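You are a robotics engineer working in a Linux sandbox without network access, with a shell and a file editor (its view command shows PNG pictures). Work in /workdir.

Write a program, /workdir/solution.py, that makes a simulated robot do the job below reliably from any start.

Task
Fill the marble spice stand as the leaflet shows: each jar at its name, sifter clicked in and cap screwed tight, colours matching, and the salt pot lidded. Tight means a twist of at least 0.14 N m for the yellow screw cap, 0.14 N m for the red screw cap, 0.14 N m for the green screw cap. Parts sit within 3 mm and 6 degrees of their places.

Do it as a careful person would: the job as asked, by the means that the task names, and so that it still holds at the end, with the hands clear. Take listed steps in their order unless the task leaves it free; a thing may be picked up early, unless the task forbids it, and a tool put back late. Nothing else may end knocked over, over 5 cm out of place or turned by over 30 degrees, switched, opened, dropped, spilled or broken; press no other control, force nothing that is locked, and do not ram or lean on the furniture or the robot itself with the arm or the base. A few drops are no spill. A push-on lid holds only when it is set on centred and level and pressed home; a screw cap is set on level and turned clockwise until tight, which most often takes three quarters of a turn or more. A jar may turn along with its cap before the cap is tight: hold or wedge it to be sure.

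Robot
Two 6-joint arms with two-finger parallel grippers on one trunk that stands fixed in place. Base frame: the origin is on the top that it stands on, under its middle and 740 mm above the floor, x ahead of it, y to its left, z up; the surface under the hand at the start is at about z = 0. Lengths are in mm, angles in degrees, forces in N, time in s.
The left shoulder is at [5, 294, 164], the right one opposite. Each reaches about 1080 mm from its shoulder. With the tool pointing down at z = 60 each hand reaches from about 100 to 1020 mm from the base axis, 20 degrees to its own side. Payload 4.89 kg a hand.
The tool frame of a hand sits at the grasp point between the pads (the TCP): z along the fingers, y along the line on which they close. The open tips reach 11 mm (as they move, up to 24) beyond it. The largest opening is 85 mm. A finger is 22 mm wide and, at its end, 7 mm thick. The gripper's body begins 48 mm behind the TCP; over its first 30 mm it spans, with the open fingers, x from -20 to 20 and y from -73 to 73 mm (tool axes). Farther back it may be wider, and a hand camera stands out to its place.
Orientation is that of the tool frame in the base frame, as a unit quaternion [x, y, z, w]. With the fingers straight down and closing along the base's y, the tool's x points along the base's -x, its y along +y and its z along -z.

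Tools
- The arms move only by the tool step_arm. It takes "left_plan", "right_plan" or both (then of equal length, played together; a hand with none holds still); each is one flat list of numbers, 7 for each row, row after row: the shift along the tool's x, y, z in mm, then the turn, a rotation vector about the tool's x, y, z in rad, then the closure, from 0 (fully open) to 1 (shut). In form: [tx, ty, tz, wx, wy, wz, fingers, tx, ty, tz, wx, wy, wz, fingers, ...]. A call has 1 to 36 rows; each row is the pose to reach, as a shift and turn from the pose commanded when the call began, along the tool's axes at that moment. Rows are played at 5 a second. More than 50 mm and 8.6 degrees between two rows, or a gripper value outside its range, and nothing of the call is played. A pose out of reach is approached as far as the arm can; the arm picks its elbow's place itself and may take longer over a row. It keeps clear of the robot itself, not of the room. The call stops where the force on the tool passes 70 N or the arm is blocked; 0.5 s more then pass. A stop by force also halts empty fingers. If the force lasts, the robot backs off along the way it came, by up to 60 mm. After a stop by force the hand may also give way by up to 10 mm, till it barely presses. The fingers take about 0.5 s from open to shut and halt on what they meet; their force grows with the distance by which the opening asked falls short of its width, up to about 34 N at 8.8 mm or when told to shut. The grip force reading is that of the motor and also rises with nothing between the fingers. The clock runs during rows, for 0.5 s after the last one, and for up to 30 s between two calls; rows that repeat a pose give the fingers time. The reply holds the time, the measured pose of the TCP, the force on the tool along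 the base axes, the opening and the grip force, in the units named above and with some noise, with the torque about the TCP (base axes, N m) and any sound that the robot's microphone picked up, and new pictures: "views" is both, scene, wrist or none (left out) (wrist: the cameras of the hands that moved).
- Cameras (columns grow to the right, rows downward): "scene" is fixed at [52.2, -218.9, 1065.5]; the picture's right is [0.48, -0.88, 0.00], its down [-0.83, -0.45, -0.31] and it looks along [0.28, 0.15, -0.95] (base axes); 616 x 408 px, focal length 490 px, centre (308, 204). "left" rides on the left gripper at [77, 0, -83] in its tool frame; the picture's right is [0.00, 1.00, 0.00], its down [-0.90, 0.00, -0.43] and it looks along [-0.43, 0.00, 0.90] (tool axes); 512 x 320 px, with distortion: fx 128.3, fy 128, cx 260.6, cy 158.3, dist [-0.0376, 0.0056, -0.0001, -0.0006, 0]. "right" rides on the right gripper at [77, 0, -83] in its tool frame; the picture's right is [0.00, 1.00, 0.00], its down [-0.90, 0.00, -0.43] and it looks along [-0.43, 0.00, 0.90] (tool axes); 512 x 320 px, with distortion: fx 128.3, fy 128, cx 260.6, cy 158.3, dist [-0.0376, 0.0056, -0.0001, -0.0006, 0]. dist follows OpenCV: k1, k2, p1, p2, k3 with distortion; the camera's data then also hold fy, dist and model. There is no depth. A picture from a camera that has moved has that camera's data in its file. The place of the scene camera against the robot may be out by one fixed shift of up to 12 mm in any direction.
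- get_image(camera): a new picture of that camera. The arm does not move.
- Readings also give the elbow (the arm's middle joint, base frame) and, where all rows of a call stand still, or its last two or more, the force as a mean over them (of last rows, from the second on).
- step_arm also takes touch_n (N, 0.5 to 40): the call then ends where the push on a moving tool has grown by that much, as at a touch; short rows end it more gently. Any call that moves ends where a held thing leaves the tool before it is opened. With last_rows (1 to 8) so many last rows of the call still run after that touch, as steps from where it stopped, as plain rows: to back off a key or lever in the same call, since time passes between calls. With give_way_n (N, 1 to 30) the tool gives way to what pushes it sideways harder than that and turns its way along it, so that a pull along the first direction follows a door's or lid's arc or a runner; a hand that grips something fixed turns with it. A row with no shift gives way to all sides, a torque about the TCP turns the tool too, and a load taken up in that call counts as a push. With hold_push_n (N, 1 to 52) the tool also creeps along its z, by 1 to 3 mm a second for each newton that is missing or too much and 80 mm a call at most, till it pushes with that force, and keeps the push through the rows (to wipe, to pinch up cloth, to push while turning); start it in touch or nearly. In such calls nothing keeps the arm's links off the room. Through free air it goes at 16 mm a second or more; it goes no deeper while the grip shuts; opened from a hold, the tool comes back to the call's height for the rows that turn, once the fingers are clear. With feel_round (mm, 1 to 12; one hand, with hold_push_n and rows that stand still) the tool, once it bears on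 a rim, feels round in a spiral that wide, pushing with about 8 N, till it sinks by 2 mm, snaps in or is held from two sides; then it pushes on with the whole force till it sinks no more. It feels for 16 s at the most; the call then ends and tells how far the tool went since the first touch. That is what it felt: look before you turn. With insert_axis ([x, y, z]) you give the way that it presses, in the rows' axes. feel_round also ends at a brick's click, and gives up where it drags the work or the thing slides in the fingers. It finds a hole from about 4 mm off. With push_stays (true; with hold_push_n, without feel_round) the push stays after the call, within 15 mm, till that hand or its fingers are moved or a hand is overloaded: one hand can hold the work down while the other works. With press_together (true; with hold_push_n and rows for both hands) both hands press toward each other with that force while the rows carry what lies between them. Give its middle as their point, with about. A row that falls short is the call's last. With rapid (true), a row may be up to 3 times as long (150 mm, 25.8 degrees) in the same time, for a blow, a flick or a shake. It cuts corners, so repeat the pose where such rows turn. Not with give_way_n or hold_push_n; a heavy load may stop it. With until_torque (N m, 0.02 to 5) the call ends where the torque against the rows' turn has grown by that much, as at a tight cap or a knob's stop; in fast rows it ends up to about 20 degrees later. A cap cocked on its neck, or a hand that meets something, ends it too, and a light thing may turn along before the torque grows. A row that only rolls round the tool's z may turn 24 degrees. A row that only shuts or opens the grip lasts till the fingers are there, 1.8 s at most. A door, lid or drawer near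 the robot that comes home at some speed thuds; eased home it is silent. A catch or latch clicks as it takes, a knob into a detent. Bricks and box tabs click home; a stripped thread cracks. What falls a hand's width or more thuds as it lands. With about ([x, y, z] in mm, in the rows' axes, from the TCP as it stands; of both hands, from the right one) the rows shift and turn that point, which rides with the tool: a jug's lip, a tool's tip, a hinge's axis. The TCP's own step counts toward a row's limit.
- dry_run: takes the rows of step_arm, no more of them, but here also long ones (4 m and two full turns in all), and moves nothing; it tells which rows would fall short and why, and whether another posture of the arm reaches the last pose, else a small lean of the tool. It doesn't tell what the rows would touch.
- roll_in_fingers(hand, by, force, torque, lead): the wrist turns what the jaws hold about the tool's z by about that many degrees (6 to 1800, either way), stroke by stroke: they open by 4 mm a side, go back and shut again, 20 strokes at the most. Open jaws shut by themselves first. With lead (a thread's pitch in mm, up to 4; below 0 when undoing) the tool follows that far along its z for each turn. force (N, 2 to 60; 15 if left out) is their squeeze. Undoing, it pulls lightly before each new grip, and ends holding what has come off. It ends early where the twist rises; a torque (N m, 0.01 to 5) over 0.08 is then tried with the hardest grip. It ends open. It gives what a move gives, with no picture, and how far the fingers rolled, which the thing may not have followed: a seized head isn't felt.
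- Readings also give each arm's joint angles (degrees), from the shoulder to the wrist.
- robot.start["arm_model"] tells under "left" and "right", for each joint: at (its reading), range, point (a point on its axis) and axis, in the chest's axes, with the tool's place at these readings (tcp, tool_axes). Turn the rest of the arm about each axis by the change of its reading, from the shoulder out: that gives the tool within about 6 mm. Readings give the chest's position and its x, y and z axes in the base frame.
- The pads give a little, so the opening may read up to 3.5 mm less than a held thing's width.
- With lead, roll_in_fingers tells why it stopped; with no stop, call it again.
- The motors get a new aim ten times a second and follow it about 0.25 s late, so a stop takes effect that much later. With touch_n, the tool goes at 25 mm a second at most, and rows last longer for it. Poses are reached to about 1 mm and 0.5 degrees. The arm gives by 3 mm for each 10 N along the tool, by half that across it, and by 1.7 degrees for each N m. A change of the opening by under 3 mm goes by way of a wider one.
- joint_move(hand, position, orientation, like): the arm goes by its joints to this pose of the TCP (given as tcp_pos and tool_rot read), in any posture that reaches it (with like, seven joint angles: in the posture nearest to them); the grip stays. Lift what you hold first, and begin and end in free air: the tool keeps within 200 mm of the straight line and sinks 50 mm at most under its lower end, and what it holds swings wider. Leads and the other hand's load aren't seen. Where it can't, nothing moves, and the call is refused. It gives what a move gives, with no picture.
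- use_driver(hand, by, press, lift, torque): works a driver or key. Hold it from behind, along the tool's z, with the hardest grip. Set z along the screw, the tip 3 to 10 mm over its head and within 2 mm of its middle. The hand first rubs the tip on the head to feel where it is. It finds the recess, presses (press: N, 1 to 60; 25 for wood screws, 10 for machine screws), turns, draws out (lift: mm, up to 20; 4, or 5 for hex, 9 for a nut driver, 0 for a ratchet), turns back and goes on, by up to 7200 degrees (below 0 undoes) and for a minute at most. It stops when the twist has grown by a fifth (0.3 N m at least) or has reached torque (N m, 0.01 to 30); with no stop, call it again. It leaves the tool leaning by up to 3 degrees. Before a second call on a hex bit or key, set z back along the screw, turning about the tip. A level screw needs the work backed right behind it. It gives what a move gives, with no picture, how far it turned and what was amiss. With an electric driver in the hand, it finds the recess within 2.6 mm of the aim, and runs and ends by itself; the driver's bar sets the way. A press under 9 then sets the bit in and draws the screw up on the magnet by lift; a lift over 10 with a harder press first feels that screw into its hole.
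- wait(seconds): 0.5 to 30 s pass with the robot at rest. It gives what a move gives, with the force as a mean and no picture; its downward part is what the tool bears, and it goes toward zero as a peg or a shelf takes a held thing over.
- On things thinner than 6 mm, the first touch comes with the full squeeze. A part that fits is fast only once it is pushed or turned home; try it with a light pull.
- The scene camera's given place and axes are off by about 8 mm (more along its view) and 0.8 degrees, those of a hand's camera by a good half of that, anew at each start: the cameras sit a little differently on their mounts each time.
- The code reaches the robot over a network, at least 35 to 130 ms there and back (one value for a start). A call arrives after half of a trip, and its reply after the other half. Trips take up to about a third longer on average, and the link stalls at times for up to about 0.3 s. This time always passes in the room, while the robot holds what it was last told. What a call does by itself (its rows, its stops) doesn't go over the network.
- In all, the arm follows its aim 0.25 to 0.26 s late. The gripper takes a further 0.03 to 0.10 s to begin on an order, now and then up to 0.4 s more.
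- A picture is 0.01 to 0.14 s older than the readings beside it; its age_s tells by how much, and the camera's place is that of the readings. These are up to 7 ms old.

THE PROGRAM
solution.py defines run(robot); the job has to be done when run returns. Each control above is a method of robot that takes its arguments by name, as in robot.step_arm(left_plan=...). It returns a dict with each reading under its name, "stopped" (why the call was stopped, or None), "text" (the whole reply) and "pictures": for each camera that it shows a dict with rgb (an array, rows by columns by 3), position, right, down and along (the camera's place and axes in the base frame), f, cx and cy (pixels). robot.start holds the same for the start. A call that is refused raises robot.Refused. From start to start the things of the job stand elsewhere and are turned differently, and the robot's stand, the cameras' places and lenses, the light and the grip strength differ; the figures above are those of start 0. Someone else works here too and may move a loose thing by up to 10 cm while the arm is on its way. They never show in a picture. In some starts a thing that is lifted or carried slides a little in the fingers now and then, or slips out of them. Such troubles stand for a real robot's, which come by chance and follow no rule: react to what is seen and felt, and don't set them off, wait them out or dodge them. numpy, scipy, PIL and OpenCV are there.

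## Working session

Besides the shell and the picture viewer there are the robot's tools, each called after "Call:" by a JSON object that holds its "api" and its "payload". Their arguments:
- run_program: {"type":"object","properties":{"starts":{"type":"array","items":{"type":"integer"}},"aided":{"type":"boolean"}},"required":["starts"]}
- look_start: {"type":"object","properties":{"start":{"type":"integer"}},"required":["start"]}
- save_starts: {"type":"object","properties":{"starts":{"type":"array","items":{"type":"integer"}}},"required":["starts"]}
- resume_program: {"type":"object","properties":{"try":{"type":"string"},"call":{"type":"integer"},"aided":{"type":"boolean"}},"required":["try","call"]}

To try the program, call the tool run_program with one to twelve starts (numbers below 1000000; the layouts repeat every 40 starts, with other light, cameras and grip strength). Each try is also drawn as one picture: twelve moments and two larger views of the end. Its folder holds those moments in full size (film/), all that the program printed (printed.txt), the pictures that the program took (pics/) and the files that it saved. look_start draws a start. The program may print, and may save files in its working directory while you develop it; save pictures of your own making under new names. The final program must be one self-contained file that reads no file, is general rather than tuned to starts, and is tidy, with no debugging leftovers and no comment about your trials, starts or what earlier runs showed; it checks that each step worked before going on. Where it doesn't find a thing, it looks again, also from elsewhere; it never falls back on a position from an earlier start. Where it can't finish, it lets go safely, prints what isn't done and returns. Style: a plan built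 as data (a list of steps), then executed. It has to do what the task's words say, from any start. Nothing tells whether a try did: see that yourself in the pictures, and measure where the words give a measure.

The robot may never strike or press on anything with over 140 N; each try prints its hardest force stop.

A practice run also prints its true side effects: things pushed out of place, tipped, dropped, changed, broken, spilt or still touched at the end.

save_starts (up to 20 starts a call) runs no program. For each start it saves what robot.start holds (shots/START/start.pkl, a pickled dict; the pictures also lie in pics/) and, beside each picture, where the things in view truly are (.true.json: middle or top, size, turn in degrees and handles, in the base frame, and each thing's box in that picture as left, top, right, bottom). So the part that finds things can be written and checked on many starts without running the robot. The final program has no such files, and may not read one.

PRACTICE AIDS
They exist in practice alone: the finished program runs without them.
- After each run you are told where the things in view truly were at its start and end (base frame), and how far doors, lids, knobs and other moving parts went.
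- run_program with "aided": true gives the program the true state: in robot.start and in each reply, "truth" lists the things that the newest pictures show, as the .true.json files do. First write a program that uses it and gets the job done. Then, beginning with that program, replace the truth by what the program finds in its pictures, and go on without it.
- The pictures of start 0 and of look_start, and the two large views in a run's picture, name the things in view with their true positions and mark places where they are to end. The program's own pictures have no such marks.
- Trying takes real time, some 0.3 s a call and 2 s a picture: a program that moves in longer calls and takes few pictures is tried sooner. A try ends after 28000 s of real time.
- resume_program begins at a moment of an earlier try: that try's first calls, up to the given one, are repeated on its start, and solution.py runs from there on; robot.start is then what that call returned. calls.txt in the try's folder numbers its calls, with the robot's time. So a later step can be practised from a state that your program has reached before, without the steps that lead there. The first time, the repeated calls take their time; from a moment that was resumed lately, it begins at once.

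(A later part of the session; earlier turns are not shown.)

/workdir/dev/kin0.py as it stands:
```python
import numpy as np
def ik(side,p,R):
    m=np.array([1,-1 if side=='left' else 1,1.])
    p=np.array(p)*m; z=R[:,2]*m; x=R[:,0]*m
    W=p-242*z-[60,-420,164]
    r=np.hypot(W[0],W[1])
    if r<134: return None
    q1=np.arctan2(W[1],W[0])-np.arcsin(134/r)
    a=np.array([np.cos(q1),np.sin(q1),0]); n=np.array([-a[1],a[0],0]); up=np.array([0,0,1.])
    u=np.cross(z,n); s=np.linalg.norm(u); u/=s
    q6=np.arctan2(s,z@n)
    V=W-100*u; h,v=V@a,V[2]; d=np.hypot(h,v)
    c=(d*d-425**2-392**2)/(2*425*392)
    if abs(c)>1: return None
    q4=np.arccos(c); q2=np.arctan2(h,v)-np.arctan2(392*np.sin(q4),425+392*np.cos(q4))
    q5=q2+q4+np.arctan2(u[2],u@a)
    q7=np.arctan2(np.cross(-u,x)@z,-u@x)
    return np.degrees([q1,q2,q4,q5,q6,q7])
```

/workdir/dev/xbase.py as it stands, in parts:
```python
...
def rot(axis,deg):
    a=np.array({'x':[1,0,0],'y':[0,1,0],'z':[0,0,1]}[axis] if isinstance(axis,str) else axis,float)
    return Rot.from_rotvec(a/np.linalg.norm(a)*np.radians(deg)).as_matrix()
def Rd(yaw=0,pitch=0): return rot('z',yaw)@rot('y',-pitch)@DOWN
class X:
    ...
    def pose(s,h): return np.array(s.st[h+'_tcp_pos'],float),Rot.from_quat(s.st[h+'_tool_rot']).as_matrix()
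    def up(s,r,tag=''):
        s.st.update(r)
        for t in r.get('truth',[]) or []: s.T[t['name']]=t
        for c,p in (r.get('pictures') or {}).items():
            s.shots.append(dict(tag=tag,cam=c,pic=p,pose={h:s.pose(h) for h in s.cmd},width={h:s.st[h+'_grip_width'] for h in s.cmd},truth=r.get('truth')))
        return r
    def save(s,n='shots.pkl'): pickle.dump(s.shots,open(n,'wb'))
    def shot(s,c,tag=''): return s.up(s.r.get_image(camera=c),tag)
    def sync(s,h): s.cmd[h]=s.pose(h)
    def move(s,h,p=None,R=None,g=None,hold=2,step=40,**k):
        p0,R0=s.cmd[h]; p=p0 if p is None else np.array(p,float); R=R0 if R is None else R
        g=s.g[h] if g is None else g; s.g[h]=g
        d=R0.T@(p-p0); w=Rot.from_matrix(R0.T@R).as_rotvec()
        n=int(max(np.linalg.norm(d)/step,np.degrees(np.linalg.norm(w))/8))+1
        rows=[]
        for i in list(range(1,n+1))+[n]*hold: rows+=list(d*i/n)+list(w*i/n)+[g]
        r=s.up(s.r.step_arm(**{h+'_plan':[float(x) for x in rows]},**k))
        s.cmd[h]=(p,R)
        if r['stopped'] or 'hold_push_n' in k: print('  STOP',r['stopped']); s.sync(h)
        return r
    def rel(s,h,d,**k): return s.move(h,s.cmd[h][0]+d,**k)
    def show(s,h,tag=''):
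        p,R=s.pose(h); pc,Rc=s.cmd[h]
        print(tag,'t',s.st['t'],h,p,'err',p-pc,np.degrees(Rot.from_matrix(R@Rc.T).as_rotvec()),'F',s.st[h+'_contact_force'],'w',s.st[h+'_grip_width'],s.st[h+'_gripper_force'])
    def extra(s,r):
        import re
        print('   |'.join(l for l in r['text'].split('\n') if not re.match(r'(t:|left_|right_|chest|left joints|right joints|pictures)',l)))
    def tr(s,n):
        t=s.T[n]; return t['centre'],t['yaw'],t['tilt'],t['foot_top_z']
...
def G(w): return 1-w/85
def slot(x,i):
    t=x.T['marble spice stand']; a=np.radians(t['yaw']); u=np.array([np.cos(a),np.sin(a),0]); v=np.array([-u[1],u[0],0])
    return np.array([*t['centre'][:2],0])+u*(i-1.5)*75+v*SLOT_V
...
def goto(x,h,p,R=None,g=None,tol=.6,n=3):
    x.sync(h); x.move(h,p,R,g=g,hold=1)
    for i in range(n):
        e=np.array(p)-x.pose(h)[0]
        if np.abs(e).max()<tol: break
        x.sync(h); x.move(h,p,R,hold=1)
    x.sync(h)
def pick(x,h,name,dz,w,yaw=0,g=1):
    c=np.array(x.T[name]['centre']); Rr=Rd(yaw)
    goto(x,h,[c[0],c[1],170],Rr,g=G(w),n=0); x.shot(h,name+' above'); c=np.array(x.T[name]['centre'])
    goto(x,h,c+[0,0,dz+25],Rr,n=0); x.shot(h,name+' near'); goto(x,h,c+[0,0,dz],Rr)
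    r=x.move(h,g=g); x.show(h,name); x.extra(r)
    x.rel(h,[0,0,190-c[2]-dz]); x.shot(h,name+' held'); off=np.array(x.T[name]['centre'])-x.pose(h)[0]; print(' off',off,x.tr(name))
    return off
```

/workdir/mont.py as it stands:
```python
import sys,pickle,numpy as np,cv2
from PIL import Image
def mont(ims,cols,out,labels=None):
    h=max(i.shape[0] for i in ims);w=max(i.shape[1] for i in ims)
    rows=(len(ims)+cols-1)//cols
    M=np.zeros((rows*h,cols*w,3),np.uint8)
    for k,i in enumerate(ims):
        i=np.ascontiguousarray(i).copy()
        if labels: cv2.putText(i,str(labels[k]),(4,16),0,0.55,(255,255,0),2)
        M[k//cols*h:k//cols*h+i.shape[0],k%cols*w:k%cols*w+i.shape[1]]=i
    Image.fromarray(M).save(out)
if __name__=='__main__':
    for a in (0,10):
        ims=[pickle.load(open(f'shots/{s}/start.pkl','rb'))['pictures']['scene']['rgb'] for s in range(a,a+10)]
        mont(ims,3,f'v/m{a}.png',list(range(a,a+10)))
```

```bash
cd /workdir
cat > dev/e5.py <<'E'
def run(robot):
    x=X(robot); t0=time.time()
    L,R='left','right'
    x.shot('scene'); x.shot(L); x.g[R]=G(62)
    def trial(h,name,p,off,offs,dz,Rr=None,tn=8):
        for o in offs:
            goto(x,h,p+[o[0],o[1],0]-off,Rd(o[2] if len(o)>2 else 0),tol=.4,n=4); p0=x.pose(h)[0]
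            r=x.rel(h,[0,0,-dz],touch_n=tn,step=4); p1=x.pose(h)[0]
            print(name,'off',o,'start',p0+off-p,'end',p1+off-p,'F',x.st[h+'_contact_force'],x.st[h+'_torque'],r.get('heard'))
            if o is not offs[-1]: x.sync(h); x.move(h,p0+[0,0,3])
    name='square turmeric jar'; off=pick(x,L,name,24,70,41)
    s=slot(x,0); goto(x,L,s+[0,0,190],Rd(),n=0)
    trial(L,name,s+[0,0,44+44],off,[(1.5,0),(2.5,0),(3.5,0),(0,2.5),(0,0,3),(0,0,6),(0,0)],40)
    x.move(L,g=G(60)); x.rel(L,[0,0,70]); x.shot(L,'jar placed'); print(x.tr(name),s)
    top=np.array(x.T[name]['centre'])+[0,0,44]
    name='salt pot'; off=pick(x,L,name,22+12,66)
    s=slot(x,3); goto(x,L,s+[0,0,190],Rd(),n=0); x.shot(L,'pot over')
    trial(L,name,s+[0,0,44+27.5],off,[(2,0),(3.5,0),(0,2.5),(0,0)],40)
    x.move(L,g=G(60)); x.rel(L,[0,0,70]); x.shot(L,'pot placed'); print(x.tr(name),s)
    ptop=np.array(x.T[name]['centre'])+[0,0,27.5]
    x.rel(L,[0,0,60]); goto(x,L,[380,250,250],Rd(),n=0)
    name='salt pot lid'; off=pick(x,R,name,24+3,40)
    goto(x,R,ptop+[0,0,110]-off,Rd(),n=0); goto(x,R,ptop+[0,0,40]-off,Rd(),n=0); x.shot(R,'lid over')
    trial(R,name,ptop+[0,0,17],off,[(3.5,0),(2.5,0),(1.5,0),(0,0)],18,tn=4)
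    r=x.move(R,hold=6,hold_push_n=15); x.show(R,'push'); x.extra(r)
    x.move(R,g=G(40)); x.rel(R,[0,0,50]); x.shot(R,'lid placed'); print(x.tr(name)); x.rel(R,[0,0,50])
    name='green sifter'; off=pick(x,R,name,23+1,55)
    goto(x,R,top+[0,0,40]-off,Rd(),n=0); x.shot(R,'sifter over')
    trial(R,name,top+[0,0,8],off,[(3.5,0),(2.5,0),(1.5,0),(0,2.5),(0,0)],15,tn=4)
    x.move(R,g=G(48)); x.rel(R,[0,0,60]); x.shot(R,'sifter placed'); print(x.tr(name))
    goto(x,R,top+[0,0,24+14],Rd(),g=1)
    r=x.rel(R,[0,0,-15],touch_n=8,step=2); x.show(R,'touch'); x.extra(r); print(r.get('heard')); x.rel(R,[0,0,60])
    name='yellow screw cap'; off=pick(x,R,name,22-2,62)
    goto(x,R,top+[0,0,40]-off,Rd(),n=0); x.shot(R,'cap over')
    trial(R,name,top+[0,0,17],off,[(4.5,0),(3.5,0),(2.5,0),(1.5,0),(0,2.5),(0,0)],25,tn=4)
    x.save(); print('real',time.time()-t0)
E
cat dev/xbase.py dev/e5.py | sed "s/print('  STOP',r\['stopped'\]); //" > solution.py
```

```text
(no output)
```

Call:
{"api": "resume_program", "payload": {"try": "runs/008_start0", "call": 83, "aided": true}}

```text
start 0: the program ran to its end; ended at 407 s after 237 calls; force stops 0; side effects: sr cap turmeric is still touched; picture: runs/009_start0/film.png
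truly, at the start (base frame, mm): marble spice stand middle [336.0, -64.0, 20.0], turned -90.0 degrees; square turmeric jar middle [223.0, 188.0, 52.0], turned 41.0 degrees; square paprika jar middle [407.0, 250.0, 52.0], turned -96.0 degrees; square parsley jar middle [351.0, 338.0, 44.0], turned 156.0 degrees; salt pot middle [423.0, 104.0, 32.0], turned -140.0 degrees; salt pot lid middle [471.0, -383.0, 22.0], turned 53.0 degrees; yellow sifter middle [189.0, -426.0, 5.0], turned -175.0 degrees; yellow screw cap middle [393.0, -456.0, 18.0], turned 105.0 degrees; red sifter middle [304.0, -458.0, 13.0], turned 103.0 degrees; red screw cap middle [365.0, -302.0, 18.0], turned 111.0 degrees; green sifter middle [246.0, -289.0, 13.0], turned 143.0 degrees; green screw cap middle [365.0, -372.0, 18.0], turned 103.0 degrees; grey cap board middle [365.0, -372.0, 4.0], turned -77.0 degrees; spice stand leaflet middle [634.0, -93.0, 133.0], turned -90.0 degrees; beige jar board middle [331.0, 210.0, 4.0], turned -85.0 degrees; whiting steak middle [592.0, 359.0, 17.0], turned -84.0 degrees
truly, at the end (base frame, mm): marble spice stand middle [336.0, -64.0, 20.0], turned -90.0 degrees; square turmeric jar middle [337.0, 48.0, 58.0], turned 0.0 degrees; square paprika jar middle [336.0, -26.0, 58.0], turned -90.0 degrees; square parsley jar middle [351.0, 338.0, 44.0], turned 156.0 degrees; salt pot middle [336.0, -181.0, 50.0], turned -140.0 degrees; salt pot lid middle [343.0, -129.0, 54.0], turned 55.0 degrees; yellow sifter middle [189.0, -426.0, 5.0], turned -175.0 degrees; yellow screw cap middle [337.0, 49.0, 105.0], turned 104.0 degrees; red screw cap middle [336.0, -26.0, 100.0], turned -69.0 degrees; green sifter middle [246.0, -289.0, 13.0], turned 143.0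 degrees; green screw cap middle [365.0, -372.0, 18.0], turned 103.0 degrees; beige jar board middle [331.0, 210.0, 4.0], turned -85.0 degrees; spice stand leaflet middle [634.0, -93.0, 133.0], turned -90.0 degrees; whiting steak middle [592.0, 359.0, 17.0], turned -84.0 degrees; whiting steak middle [592.0, 424.0, 17.0], turned 95.0 degrees; whiting steak middle [648.0, 362.0, 17.0], turned 98.0 degrees
.0, -385.0, 164.0], 52.0, 0, [150.0, 178.0])
salt pot lid off (3.5, 0) start [ 3.8 -0.3  0.7] end [ 2.8 -0.1  0.7] F [1.6, 0.0, 3.4] [0.0, -0.03, 0.05] None
salt pot lid off (2.5, 0) start [ 2.5 -0.3  0.4] end [ 2.1 -0.3  0.7] F [-0.5, 0.5, -0.4] [0.02, -0.02, -0.01] None
salt pot lid off (1.5, 0) start [ 1.7 -0.2  0.5] end [ 1.7 -0.2  0.5] F [-0.1, 0.3, -0.1] [0.02, 0.05, 0.03] None
salt pot lid off (0, 0) start [-0.4 -0.4  0.3] end [-0.1 -0.4  0.3] F [-0.7, 0.5, 0.1] [0.01, -0.02, -0.02] None
push t 289.6 right [ 337.2 -183.4  123.7] err [0. 0. 0.] [0. 0. 0.] F [-1.9, -4.7, 13.9] w 17.4 33.4

([343.0, -129.0, 54.0], 55.0, 7, [36.0, 72.0])
green sifter t 301.9 right [ 243.6 -286.3   75. ] err [ 0.   0.  -0.1] [0. 0. 0.] F [-0.1, 0.1, 0.4] w 0.0 24.3

 off [   3.7   -3.8 -214.2] ([246.0, -289.0, 13.0], 143.0, 0, [8.0, 18.0])
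green sifter off (3.5, 0) start [2.8 0.2 0.1] end [  2.5   1.2 -14.3] F [0.4, 0.8, 0.1] [0.01, 0.04, -0.01] None
green sifter off (2.5, 0) start [2.4 0.3 0.5] end [  3.4   0.7 -14.5] F [-0.4, -0.1, 0.2] [0.04, 0.03, -0.02] None
green sifter off (1.5, 0) start [ 0.7  0.3 -0.3] end [  0.8   0.3 -15. ] F [0.8, 0.3, -0.1] [0.04, 0.01, -0.01] None
green sifter off (0, 2.5) start [0.1 2.8 0.3] end [  0.3   2.5 -14.8] F [-0.3, -0.4, 0.0] [0.01, -0.01, -0.01] None
green sifter off (0, 0) start [-0.2 -0.6  0.9] end [  1.   -1.  -15.2] F [-0.1, 0.3, 0.0] [0.01, 0.01, 0.01] None
([246.0, -289.0, 13.0], 143.0, 0, [8.0, 18.0])
touch t 354.1 right [336.5  49.2 124.5] err [-0.3  0.1  0.3] [0. 0. 0.] F [0.4, -0.1, -0.3] w 0.0 27.5

None
yellow screw cap t 363.7 right [ 392.6 -455.8   38.2] err [ 0.1  0.  -0.1] [0. 0. 0.] F [0.8, -0.6, 0.0] w 43.8 33.2

 off [  0.8  -0.2 -20.1] ([395.0, -454.0, 169.0], 105.0, 0, [159.0, 179.0])
yellow screw cap off (4.5, 0) start [4.9 0.2 0.3] end [ 6.1  0.6 -7. ] F [0.5, 0.6, 1.3] [0.0, 0.05, 0.02] None
yellow screw cap off (3.5, 0) start [ 3.5 -0.8  0.9] end [ 3.5 -0.6 -7.8] F [0.5, -0.2, 0.5] [-0.04, -0.01, -0.02] None
yellow screw cap off (2.5, 0) start [ 2.4 -0.2  0.7] end [  1.4  -1.1 -14.3] F [-0.3, 0.4, 1.1] [0.06, -0.01, 0.02] None
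yellow screw cap off (1.5, 0) start [ 1.8  0.  -0.3] end [ 1.8  0.6 -9.2] F [1.2, -2.8, -1.1] [-0.25, -0.02, -0.01] None
yellow screw cap off (0, 2.5) start [ 0.   2.2 -0.2] end [  0.7   2.  -13.6] F [-1.0, -5.7, 2.9] [-0.39, 0.03, -0.01] None
yellow screw cap off (0, 0) start [ 0.2 -0.4  0. ] end [  0.6  -0.4 -13.8] F [-0.5, 0.1, 0.6] [0.04, 0.04, 0.0] None
real 347.16036915779114
```

```bash
cd /workdir; d=$(ls -d runs/* | tail -1); grep -v "STOP" $d/printed.txt | grep . | head -25 | cut -c1-200
```

```text
square turmeric jar t 154.3 left [223.5 188.4  76.1] err [0.  0.  0.3] [-0.04  0.11  0.  ] F [0.0, -0.7, -0.2] w 44.2 33.6
 off [ -0.7  -1.1 -23.7] ([223.0, 187.0, 165.0], 41.0, 0, [121.0, 209.0])
square turmeric jar off (1.5, 0) start [1.5 0.2 0. ] end [  1.6  -1.4 -27.8] F [-3.9, -0.9, -1.2] [-0.03, 0.17, 0.01] None
square turmeric jar off (2.5, 0) start [ 2.3  0.2 -0.2] end [  1.4  -0.5 -10.4] F [-2.3, -1.9, -0.6] [-0.12, 0.1, 0.01] None
square turmeric jar off (3.5, 0) start [ 3.1  0.1 -0.2] end [ 1.8  0.1 -9.1] F [-0.9, 0.0, -0.7] [-0.03, 0.01, 0.01] None
square turmeric jar off (0, 2.5) start [0.5 2.4 0. ] end [ 1.1  1.7 -6.6] F [-0.2, -2.6, 0.6] [-0.11, 0.02, 0.04] None
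square turmeric jar off (0, 0, 3) start [-0.4  0.1  0.1] end [  0.4  -0.9 -29.4] F [-2.1, -3.1, 1.8] [-0.13, 0.07, -0.06] None
square turmeric jar off (0, 0, 6) start [0.2 1.1 0.1] end [ 0.1 -1.2 -8.5] F [0.4, -2.4, 0.5] [-0.11, -0.07, -0.03] None
square turmeric jar off (0, 0) start [-0.2 -0.8 -0.3] end [  0.5  -0.7 -29.5] F [0.3, -0.8, 1.0] [0.01, 0.04, -0.03] None
([336.0, 49.0, 58.0], 0.0, 0, [14.0, 102.0]) [336.   48.5   0. ]
salt pot t 213.8 left [422.9 104.1  65.9] err [-0.2 -0.2  0.5] [-0.23 -0.23 -0.11] F [-0.9, -0.4, -0.1] w 46.9 33.7
 off [  0.1   5.  -32.9] ([421.0, 111.0, 156.0], -141.0, 15, [121.0, 190.0])
salt pot off (2, 0) start [2.3 0.1 0.3] end [ 1.4  1.5 -8.7] F [0.9, -0.6, 0.1] [0.05, -0.01, -0.01] None
salt pot off (3.5, 0) start [3.2 0.2 0. ] end [ 3.5 -0.6 -9.3] F [-2.4, -0.7, 0.9] [-0.01, 0.06, 0.0] None
salt pot off (0, 2.5) start [ 0.5  3.1 -0.8] end [-0.4  2.  -8.2] F [-0.8, -0.3, 1.1] [0.01, -0.03, -0.01] None
salt pot off (0, 0) start [-0.1  0.3 -0.3] end [ 0.2  0.8 -8.6] F [0.5, -0.2, 0.2] [-0.07, -0.08, 0.0] None
([337.0, -183.0, 51.0], -141.0, 38, [10.0, 92.0]) [ 336.  -176.5    0. ]
salt pot lid t 255.4 right [ 471.  -383.8   49.5] err [ 0.   0.  -0.1] [0. 0. 0.] F [-0.4, -0.4, 0.6] w 17.4 34.2
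 off [  0.    0.1 -28. ] ([470.0, -385.0, 164.0], 52.0, 0, [150.0, 178.0])
salt pot lid off (3.5, 0) start [ 3.8 -0.3  0.7] end [ 2.8 -0.1  0.7] F [1.6, 0.0, 3.4] [0.0, -0.03, 0.05] None
salt pot lid off (2.5, 0) start [ 2.5 -0.3  0.4] end [ 2.1 -0.3  0.7] F [-0.5, 0.5, -0.4] [0.02, -0.02, -0.01] None
salt pot lid off (1.5, 0) start [ 1.7 -0.2  0.5] end [ 1.7 -0.2  0.5] F [-0.1, 0.3, -0.1] [0.02, 0.05, 0.03] None
salt pot lid off (0, 0) start [-0.4 -0.4  0.3] end [-0.1 -0.4  0.3] F [-0.7, 0.5, 0.1] [0.01, -0.02, -0.02] None
push t 289.6 right [ 337.2 -183.4  123.7] err [0. 0. 0.] [0. 0. 0.] F [-1.9, -4.7, 13.9] w 17.4 33.4
([343.0, -129.0, 54.0], 55.0, 7, [36.0, 72.0])
```

```bash
cd /workdir
cat > dev/e6.py <<'E'
def run(robot):
    import re
    x=X(robot); t0=time.time()
    L,R='left','right'
    rng=np.random.default_rng(1); out=[]
    goto(x,L,[450,380,380],Rd(),n=0); goto(x,R,[480,-300,300],Rd(),n=0); x.up(robot.wait(seconds=1))
    def test(h,poses,g):
        p0,R0=x.pose(h); rows=[]
        for p,Rr in poses: rows+=list(R0.T@(p-p0))+list(Rot.from_matrix(R0.T@Rr).as_rotvec())+[g]
        try: r=robot.dry_run(**{h+'_plan':[float(v) for v in rows]})
        except robot.Refused as e: print('refused',e); return
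        out.append(dict(h=h,poses=poses,g=g,text=r['text'],start=(p0,R0),q={k:x.st[k+'_joint angles'] for k in (L,R)}))
    def sample(h,centre,rmin,rmax,arange,tiltmax,N):
        n=0
        while n<N:
            a=np.radians(rng.uniform(*arange)); d=np.array([np.cos(a),np.sin(a),0]); t=np.array([-d[1],d[0],0])
            tilt=rng.uniform(0,tiltmax)*(rng.random()<.8)
            ax=rot('z',rng.normal()*35)@t
            Rr=rot(ax,tilt)@Rd(rng.uniform(-170,170))
            z=rng.choice([30,30,75,130]); p1=np.array([*centre,z])+d*rmax; p2=np.array([*centre,z])+d*rmin
            q=ik(h,p1,Rr)
            if q is None or abs(q[5])>165 or q[2]>158: continue
            test(h,[(p1+[0,0,150],Rr),(p1,Rr),(p2,Rr)],float(rng.choice([0,.4]))); n+=1
    sample(R,(60,-420),60,340,(-50,100),55,260)
    sample(R,(0,0),0,300,(-80,70),30,100)
    goto(x,R,[400,-700,380],Rd(),n=0); goto(x,L,[450,100,330],Rd(),n=0); x.up(robot.wait(seconds=1))
    sample(L,(60,-420),0,300,(-20,110),30,120)
    pickle.dump(out,open('dry.pkl','wb')); print('real',time.time()-t0)
    for o in out[:4]: print(o['text'])
E
cat dev/xbase.py dev/kin0.py dev/e6.py > solution.py
```

```text
(no output)
```

Call:
{"api": "run_program", "payload": {"starts": [27]}}

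```text
start 27: the program ran to its end; ended at 53 s after 486 calls; force stops 0; side effects: none; picture: runs/010_start27/film.png
truly, at the start (base frame, mm): marble spice stand middle [355.0, 10.0, 20.0], turned 145.0 degrees; square turmeric jar middle [304.0, 233.0, 52.0], turned 13.0 degrees; square paprika jar middle [386.0, 409.0, 44.0], turned 59.0 degrees; square parsley jar middle [298.0, 309.0, 52.0], turned 180.0 degrees; salt pot middle [373.0, 236.0, 36.0], turned -79.0 degrees; salt pot lid middle [443.0, -314.0, 22.0], turned 90.0 degrees; yellow sifter middle [269.0, -253.0, 13.0], turned -86.0 degrees; yellow screw cap middle [365.0, -384.0, 18.0], turned 90.0 degrees; red sifter middle [154.0, -362.0, 5.0], turned -43.0 degrees; red screw cap middle [344.0, -226.0, 18.0], turned -76.0 degrees; green sifter middle [291.0, -153.0, 5.0], turned 140.0 degrees; green screw cap middle [365.0, -314.0, 18.0], turned 90.0 degrees; spice stand leaflet middle [624.0, -19.0, 133.0], turned -89.0 degrees; grey cap board middle [365.0, -314.0, 4.0], turned -90.0 degrees; whiting steak middle [592.0, 409.0, 17.0], turned -84.0 degrees; beige jar board middle [340.0, 252.0, 4.0], turned -90.0 degrees
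truly, at the end (base frame, mm): marble spice stand middle [355.0, 10.0, 20.0], turned 145.0 degrees; square turmeric jar middle [304.0, 233.0, 52.0], turned 13.0 degrees; square paprika jar middle [386.0, 409.0, 44.0], turned 59.0 degrees; square parsley jar middle [298.0, 309.0, 52.0], turned 180.0 degrees; salt pot middle [373.0, 236.0, 36.0], turned -79.0 degrees; salt pot lid middle [443.0, -314.0, 22.0], turned 90.0 degrees; yellow sifter middle [269.0, -253.0, 13.0], turned -86.0 degrees; yellow screw cap middle [365.0, -384.0, 18.0], turned 90.0 degrees; red sifter middle [154.0, -362.0, 5.0], turned -43.0 degrees; red screw cap middle [344.0, -226.0, 18.0], turned -76.0 degrees; green sifter middle [291.0, -153.0, 5.0], turned 140.0 degrees; green screw cap middle [365.0, -314.0, 18.0], turned 90.0 degrees; spice stand leaflet middle [624.0, -19.0, 133.0], turned -89.0 degrees; beige jar board middle [340.0, 252.0, 4.0], turned -90.0 degrees
real 208.64909744262695
right hand would fall short: row 3 (row 3: the arm would meet the robot's body; short by 107.0 mm and 0.0 degrees; no clear posture reaches the last pose from here)
right hand would fall short: row 3 (row 3: the arm would meet the robot's body; short by 94.0 mm and 0.0 degrees; no clear posture reaches the last pose from here)
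right hand would fall short: row 3 (row 3: the arm would meet the robot's body; short by 81.0 mm and 0.0 degrees; no clear posture reaches the last pose from here)
right hand would fall short: row 3 (row 3: the arm would meet the robot's body; short by 114.0 mm and 0.0 degrees; no clear posture reaches the last pose from here)
```

```bash
cd /workdir; python3 -c "
from mont import *
P=lambda s:pickle.load(open(f'shots/{s}/start.pkl','rb'))['pictures']['scene']['rgb']
def cr(s,x0,y0,w,h,k): 
    im=cv2.resize(P(s)[y0:y0+h,x0:x0+w],None,fx=k,fy=k,interpolation=cv2.INTER_CUBIC)
    return (255*(im/255.)**.7).astype(np.uint8)
mont([cr(14,20,130,200,170,3),cr(0,100,238,200,170,3),cr(1,400,0,200,170,3),cr(13,20,170,200,170,3),cr(33,340,0,200,170,3),cr(14,416,0,200,170,3)],3,'v/a.png')
"
```

```text
(no output)
```

View /workdir/v/a.png

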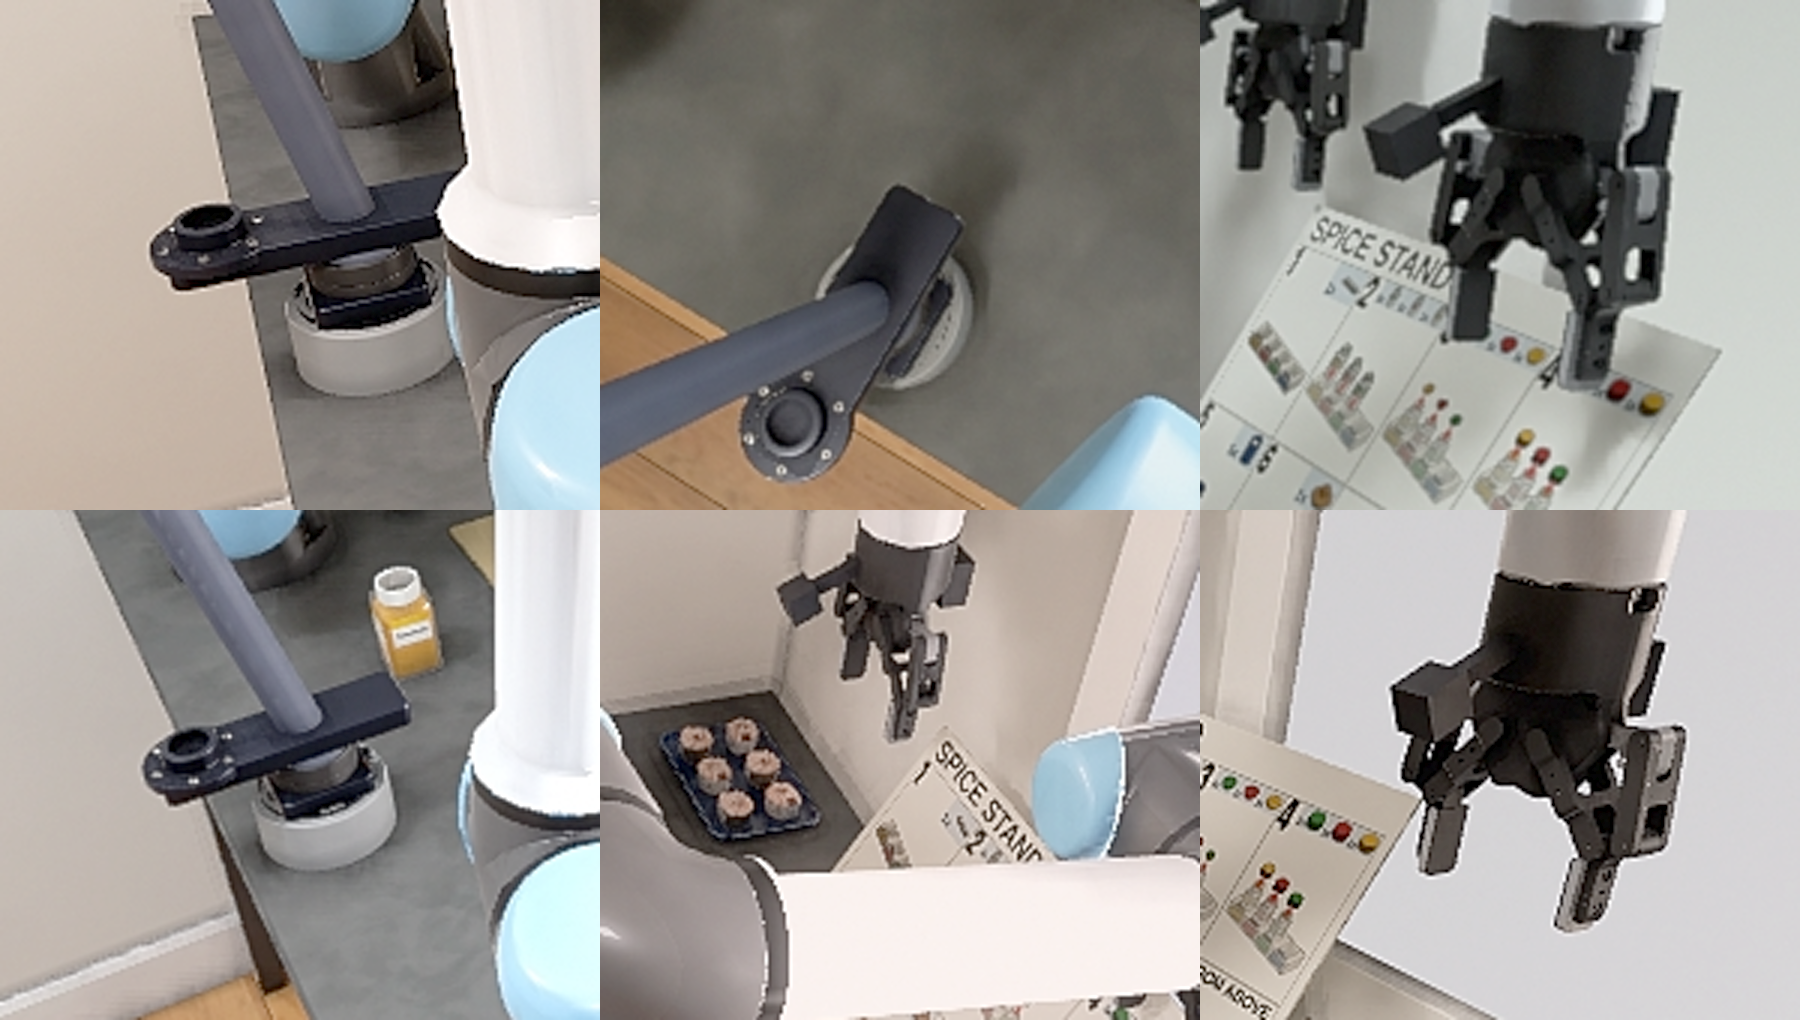

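```bash
cd /workdir; cat > dev/dry.py <<'E'
import sys,re,pickle,collections; sys.path.insert(0,'dev')
from kin0 import *
np.set_printoptions(precision=0,suppress=True,linewidth=200)
def fk(side,q):
    q1,q2,q4,q5,q6,q7=np.radians(q)
    a=np.array([np.cos(q1),np.sin(q1),0]); n=np.array([-a[1],a[0],0]); up=np.array([0,0,1.])
    S=np.array([60,-420,164.]); e1=np.sin(q2)*a+np.cos(q2)*up; E=S+425*e1; e2=np.sin(q2+q4)*a+np.cos(q2+q4)*up; V=E+392*e2
    f=q5-q2-q4; u=np.cos(f)*a+np.sin(f)*up; W=V+100*u+134*n
    z=np.cos(q6)*n+np.sin(q6)*np.cross(n,u); x=-u*np.cos(q7)+np.cross(z,-u)*np.sin(q7); y=np.cross(z,x); T=W+242*z
    C=dict(base=(S-164*up,S-100*up,0),sh=(S-100*up,S+20*up,60),lift=(S+38*n,S+158*n,60),upper=(S+138*n,S+138*n+400*e1,50),elbow=(E+27*n,E+147*n,55),fore=(E+7*n+10*e2,E+7*n+390*e2,38),w1=(V-13*n,V+127*n,40),w2=(V+134*n-10*u,V+134*n+110*u,40),w3=(W-20*z,W+60*z,40),body=(T-142*z,T-80*z,40),cam=(T+88*x-90*z,T+88*x-90*z,18),f1=(T+50*y-55*z,T+45*y+0*z,15),f2=(T-50*y-55*z,T-45*y+0*z,15))
    m=np.array([1,-1 if side=='left' else 1,1.])
    return {k:(a*m,b*m,r) for k,(a,b,r) in C.items()}
def dist(A,B):
    t=np.linspace(0,1,30)[:,None]; P=A[0]+t*(A[1]-A[0]); d=B[1]-B[0]; s=np.clip((P-B[0])@d/max(d@d,1e-9),0,1)
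    return np.linalg.norm(P-B[0]-s[:,None]*d,axis=1).min()-A[2]-B[2]
D=pickle.load(open('runs/010_start27/dry.pkl','rb'))
print(collections.Counter(re.sub(r'[-\d.]+','#',o['text'].split(';')[0])[:110] for o in D))
res=[]
for i,o in enumerate(D):
    m=re.search(r'row (\d): ([^;]*); short by ([\d.]+) mm and ([\d.]+)',o['text'])
    if not m or m[1]!='3': continue
    (p1,R),(p2,_)=o['poses'][1:]; p=p2+(p1-p2)/np.linalg.norm(p1-p2)*float(m[3])
    h=o['h']; q=ik(h,p,R)
    if q is None: continue
    A=fk(h,q); oh='left' if h=='right' else 'right'; B=fk(oh,np.delete(o['q'][oh],2))
    A['base']=(*A['base'][:2],65);B['base']=(*B['base'][:2],65)
    d={}
    for k in('w1','w2','w3','body','cam','f1','f2','fore'):
        for j in('base','sh','lift','upper'):
            if not(k=='fore' and j=='upper'): d[k,j]=dist(A[k],A[j])
        for j in B: d[k,'o_'+j]=dist(A[k],B[j])
        d[k,'foot']=dist(A[k],(np.array([0,0,0.]),np.array([0,0,60.]),55))
        d[k,'brk']=dist(A[k],(np.array([-130,0,130.]),np.array([50,0,130.]),25))
        d[k,'pole']=dist(A[k],(np.array([0,0,130.]),np.array([-200,0,800.]),18))
    for k in ('body','cam','f1','f2'): d[k,'fore']=dist(A[k],A['fore'])
    k=min(d,key=d.get); res.append((k,d[k],m[2],q[2],o['g'],i,p,np.degrees(np.arccos(-R[2,2]))))
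G=collections.defaultdict(list)
for r in res: G[r[0],r[2][-16:]].append(r[1])
for k,v in sorted(G.items()): print(k,len(v),np.percentile(v,[0,25,50,75,100]))
for lo in range(0,56,10):
    print(lo,[np.sort([np.hypot(r[6][0]-60,r[6][1]+420) for r in res if a<=r[5]<b and lo<=r[7]<lo+10 and r[6][2]==30])[:12] for a,b in((0,260),(360,480))])
E
python3 dev/dry.py
```

```text
Counter({"right hand would fall short: row # (row #: the arm would meet the robot's body": 294, 'left hand would fall short: row # (row #: the arm would meet the other arm': 77, 'left hand would fall short: row #, #, # (row #: joint # at its end (# is at the shoulder)': 22, 'right hand would fall short: row #, #, # (row #: joint # at its end (# is at the shoulder)': 20, "right hand would fall short: row #, # (row #: the arm would meet the robot's body": 14, "right hand would fall short: row #, #, # (row #: the arm would meet the robot's body": 10, 'right hand would fall short: row #, #, # (row #: the arm would meet the other arm': 10, "left hand would fall short: row #, # (row #: the arm would meet the robot's body": 9, 'right hand would fall short: row # (row #: joint # at its end (# is at the shoulder)': 7, 'right hand would fall short: row #, # (row #: the arm would meet the other arm': 5, "left hand would fall short: row #, #, # (row #: the arm would meet the robot's body": 4, 'left hand would fall short: row #, # (row #: the arm would meet the other arm': 3, 'left hand would fall short: row #, # (row #: joint # at its end (# is at the shoulder)': 3, "left hand would fall short: row # (row #: the arm would meet the robot's body": 2})
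(('body', 'brk'), "the robot's body") 11 [-34. -29. -20. -17.  -4.]
(('body', 'lift'), 'at the shoulder)') 2 [26. 29. 33. 36. 40.]
(('body', 'lift'), "the robot's body") 4 [36. 40. 43. 45. 48.]
(('body', 'o_lift'), 'et the other arm') 28 [10. 19. 25. 30. 36.]
(('cam', 'brk'), "the robot's body") 6 [-41. -30. -23. -13.  -8.]
(('cam', 'lift'), "the robot's body") 45 [-0. 14. 16. 20. 35.]
(('cam', 'o_lift'), 'et the other arm') 6 [-1.  0.  2. 16. 21.]
(('cam', 'o_upper'), 'et the other arm') 1 [28. 28. 28. 28. 28.]
(('cam', 'pole'), "the robot's body") 2 [-17. -16. -15. -14. -13.]
(('cam', 'sh'), "the robot's body") 2 [16. 16. 16. 16. 16.]
(('f1', 'base'), "the robot's body") 20 [22. 31. 34. 37. 40.]
(('f1', 'brk'), "the robot's body") 12 [-35. -23. -20. -16. -10.]
(('f1', 'foot'), "the robot's body") 17 [-23.  -5.  -2.  -1.  -0.]
(('f1', 'lift'), "the robot's body") 40 [ 7. 23. 32. 39. 44.]
(('f1', 'o_base'), "the robot's body") 1 [37. 37. 37. 37. 37.]
(('f1', 'o_lift'), 'et the other arm') 16 [ 8. 15. 18. 27. 35.]
(('f1', 'sh'), "the robot's body") 5 [14. 17. 19. 20. 24.]
(('f2', 'base'), "the robot's body") 15 [20. 29. 34. 38. 40.]
(('f2', 'brk'), 'at the shoulder)') 2 [30. 33. 36. 39. 42.]
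(('f2', 'brk'), "the robot's body") 7 [-39. -26. -21. -15.  -9.]
(('f2', 'foot'), 'at the shoulder)') 1 [76. 76. 76. 76. 76.]
(('f2', 'foot'), "the robot's body") 11 [-20.  -5.  -4.  -2.  -1.]
(('f2', 'lift'), "the robot's body") 37 [ 4. 25. 31. 40. 43.]
(('f2', 'o_lift'), 'et the other arm') 12 [ 8. 14. 23. 31. 41.]
(('f2', 'sh'), "the robot's body") 3 [15. 15. 16. 19. 22.]
(('w1', 'sh'), 'at the shoulder)') 1 [52. 52. 52. 52. 52.]
(('w1', 'sh'), "the robot's body") 54 [37. 39. 40. 40. 42.]
(('w2', 'o_upper'), 'et the other arm') 14 [15. 21. 22. 26. 30.]
(('w2', 'pole'), "the robot's body") 1 [-3. -3. -3. -3. -3.]
(('w2', 'upper'), 'at the shoulder)') 1 [87. 87. 87. 87. 87.]
(('w2', 'upper'), "the robot's body") 3 [37. 39. 41. 41. 41.]
0 [array([199., 210., 212., 222., 227., 231., 237., 237., 237., 238., 238., 239.]), array([152., 161., 203., 205., 237., 250., 256., 257., 261., 262., 262., 264.])]
10 [array([153., 169., 169., 172., 174., 174., 176., 178., 180., 186., 187., 189.]), array([148., 185., 189., 193., 216., 233., 235., 239., 246., 249., 253.])]
20 [array([142., 144., 152., 154., 156., 156., 167., 168., 170., 180., 189., 191.]), array([147., 153., 200., 221., 222., 228., 241., 242., 251., 255., 264.])]
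30 [array([130., 133., 136., 136., 136., 137., 142., 147., 147., 149., 149., 159.]), array([], dtype=float64)]
40 [array([117., 121., 122., 127., 132., 138., 140., 140., 141., 146., 147., 149.]), array([], dtype=float64)]
50 [array([ 99., 114., 121., 129., 134., 137., 140., 141., 150., 151.]), array([], dtype=float64)]/workdir/dev/dry.py:36: RuntimeWarning: invalid value encountered in arccos
  k=min(d,key=d.get); res.append((k,d[k],m[2],q[2],o['g'],i,p,np.degrees(np.arccos(-R[2,2]))))
```

```bash
cd /workdir; cat >> dev/dry.py <<'E'
print('-----')
from scipy.optimize import least_squares
S=[]
for i,o in enumerate(D):
    m=re.search(r'row (\d): ([^;]*); short by ([\d.]+) mm and ([\d.]+)',o['text'])
    if not m or m[1]!='3' or 'joint' in m[2] or 260<=i<360: continue
    (p1,R),(p2,_)=o['poses'][1:]; p=p2+(p1-p2)/np.linalg.norm(p1-p2)*float(m[3])
    h=o['h']; q=ik(h,p,R)
    if q is None: continue
    A=fk(h,q); B=fk('right',np.delete(o['q']['right'],2)) if h=='left' else A
    arm=min(dist(A[k],B[j]) for k in('w1','w2','w3') for j in('sh','lift','upper'))
    if arm<43: continue
    S.append((p,R,B,o['g'],h))
def pd(P,c):
    d=c[1]-c[0]; s=np.clip((P-c[0])@d/(d@d),0,1); return np.linalg.norm(P-c[0]-s[:,None]*d,axis=1)-c[2]
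def model(v):
    return np.array([[0,0,-125],[0,0,-85],[0,v[0],v[1]],[0,-v[0],v[1]],[0,v[2],v[3]],[0,-v[2],v[3]],[v[4],0,v[5]]]),np.array([v[6],v[7],v[8],v[8],v[9],v[9],v[10]])
def f(v,full=False):
    L,r=model(v); out=[]
    for p,R,B,g,h in S:
        P=p+L@R.T
        M=np.array([pd(P,B[j])-r for j in('sh','lift','upper')]+[pd(P,(B['base'][0],B['base'][1],v[11]))-r])
        out.append((M.min(),)+np.unravel_index(M.argmin(),M.shape) if full else M.min())
    return np.array(out)
v0=np.array([45,-50,45,-5,70,-90,80,80,55,50,45,65.])
r=least_squares(lambda v:np.r_[f(v),(v-v0)*.05],v0,loss='soft_l1',f_scale=2)
print(r.x); F=f(r.x,True); print(len(F),np.percentile(F[:,0],[0,5,25,50,75,95,100]))
print(collections.Counter((int(a),int(b)) for _,a,b in F))
for g in(0,.4): print(g,np.percentile(F[[s[3]==g for s in S],0],[0,5,25,50,75,95,100]))
E
python3 dev/dry.py 2>/dev/null | sed -n '/-----/,$p'
```

```text
-----
[ 95. -55.  43. -10.  90. -94.  69.  67.  14.  43.  33.  77.]
213 [-27. -15.  -6.   0.   4.  10.  98.]
Counter({(1, 3): 34, (1, 6): 32, (1, 2): 28, (1, 4): 27, (1, 5): 25, (3, 4): 22, (3, 5): 20, (1, 1): 14, (1, 0): 4, (0, 5): 2, (0, 6): 1, (0, 4): 1, (2, 2): 1, (2, 3): 1, (2, 6): 1})
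0 [-19. -15.  -7.   0.   3.   9.  22.]
0.4 [-27. -15.  -5.   0.   4.  10.  98.]
```

```bash
cd /workdir; cat >> dev/dry.py <<'E'
print('=====')
def cyl(P,a,d,lo,hi,r):
    t=(P-a)@d; rad=np.linalg.norm(P-a-t[:,None]*d,axis=1)-r; ax=np.maximum(lo-t,t-hi)
    return np.hypot(np.maximum(rad,0),np.maximum(ax,0))+np.minimum(np.maximum(rad,ax),0)
def model(v):
    L=[[0,0,-135],[0,0,-95],[v[4],0,v[5]]]; r=[v[6],v[7],v[10]]
    for s in(1,-1): L+=[[0,s*v[0],v[1]],[0,s*v[2],v[3]]]; r+=[v[8],v[9]]
    return np.array(L),np.array(r)
def f(v,full=False):
    L,r=model(v); out=[]
    for p,R,B,g,h in S:
        P=p+L@R.T; n=B['lift'][1]-B['lift'][0]; n/=120; Sh=np.array([60,-420,164.])
        M=np.array([cyl(P,Sh,n,0,v[12],v[13])-v[14],pd(P,B['upper']),cyl(P,Sh,np.array([0,0,1.]),-164,-100,v[11]),pd(P,B['sh'])])-r
        out.append((M.min(),)+np.unravel_index(M.argmin(),M.shape) if full else M.min())
    return np.array(out)
for v0 in ([60,-55,45,0,85,-90,80,80,50,45,50,65.,200,50,10],[60,-55,45,0,85,-90,80,80,50,45,50,65.,170,30,30]):
    v0=np.array(v0)
    r=least_squares(lambda v:np.r_[f(v),(v-v0)*.03],v0,loss='soft_l1',f_scale=2)
    print(r.x); F=f(r.x,True); print(len(F),np.percentile(F[:,0],[0,5,25,50,75,95,100]))
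    print(collections.Counter((int(a),int(b)) for _,a,b in F))
for h in('left','right'): print(h,np.percentile(F[[s[4]==h for s in S],0],[0,5,25,50,75,95,100]))
for z in(30,75,130): print(z,np.percentile(F[[s[0][2]==z for s in S],0],[0,5,25,50,75,95,100]))
E
python3 dev/dry.py 2>/dev/null | sed -n '/=====/,$p'
```

```text
=====
[  55.  -52.   41.   -4.   75. -106.   80.   89.   57.   44.   56.   75.  158.  109.  -55.]
213 [-30. -12.  -3.   0.   2.   6.  95.]
Counter({(0, 3): 40, (0, 5): 31, (0, 2): 21, (2, 6): 18, (2, 4): 17, (1, 5): 15, (1, 1): 13, (0, 6): 12, (1, 2): 10, (1, 3): 8, (0, 4): 7, (3, 6): 6, (0, 1): 6, (3, 4): 2, (1, 4): 2, (3, 2): 1, (2, 3): 1, (3, 3): 1, (3, 1): 1, (2, 5): 1})
[  56.  -53.   39.  -12.   78. -100.   82.   89.   60.   53.   56.   71.   15.  -17.   67.]
213 [-30.  -9.  -3.   0.   3.   8.  97.]
Counter({(1, 3): 43, (1, 5): 41, (1, 2): 28, (2, 6): 19, (1, 1): 19, (2, 4): 18, (3, 6): 10, (3, 3): 7, (1, 4): 7, (3, 4): 6, (1, 6): 5, (3, 5): 4, (3, 2): 3, (2, 3): 1, (0, 5): 1, (0, 6): 1})
left [-10.  -7.  -5.  -2.  -1.   3.  97.]
right [-30. -10.  -2.   1.   3.   8.  15.]
30 [-30.  -5.  -3.  -0.   2.   6.   6.]
75 [-12. -10.  -6.  -0.   2.   5.  97.]
130 [-11.  -7.  -3.   1.   4.  10.  15.]
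```

```bash
cd /workdir
python3 -c "
import pickle,numpy as np
np.set_printoptions(precision=2,suppress=True)
for f in ('runs/005_start0/shots.pkl','runs/007_start0/shots.pkl'):
  S=pickle.load(open(f,'rb'))
  for h in('left','right'):
    A=[];b=[];M=[]
    for s in S:
        if s['cam']!=h: continue
        p,R=s['pose'][h]; pic=s['pic']
        A.append(np.c_[R,np.eye(3)]); b.append(pic['position']-p); M.append(R.T@np.array([pic['right'],pic['down'],pic['along']]).T)
    if len(A)<3: continue
    A=np.vstack(A);b=np.concatenate(b); v=np.linalg.lstsq(A,b,rcond=None)[0]; print(h,len(M),v,np.std(A@v-b)); print(np.round(np.mean(M,0)*1000,1).tolist(),np.std(M,0).max())
"
```

```text
left 20 [ 76.91   0.02 -82.96   0.75  -0.48  -0.67] 0.19654790884538476
[[0.7, -902.9, -429.8], [1000.0, 0.6, 0.3], [0.0, -429.8, 902.9]] 0.0010585723067325348
left 13 [ 75.67   1.32 -84.89  -0.55  -1.65  -2.46] 0.12678317779029497
[[0.4, -903.0, -429.7], [1000.0, 0.4, 0.3], [-0.1, -429.7, 903.0]] 0.0005213025670330463
right 16 [ 90.83  14.07 -62.96  14.62 -14.64  20.41] 0.12076941514989849
[[0.4, -903.2, -429.3], [1000.0, 0.6, -0.4], [0.6, -429.3, 903.2]] 0.00047164210021270324
```

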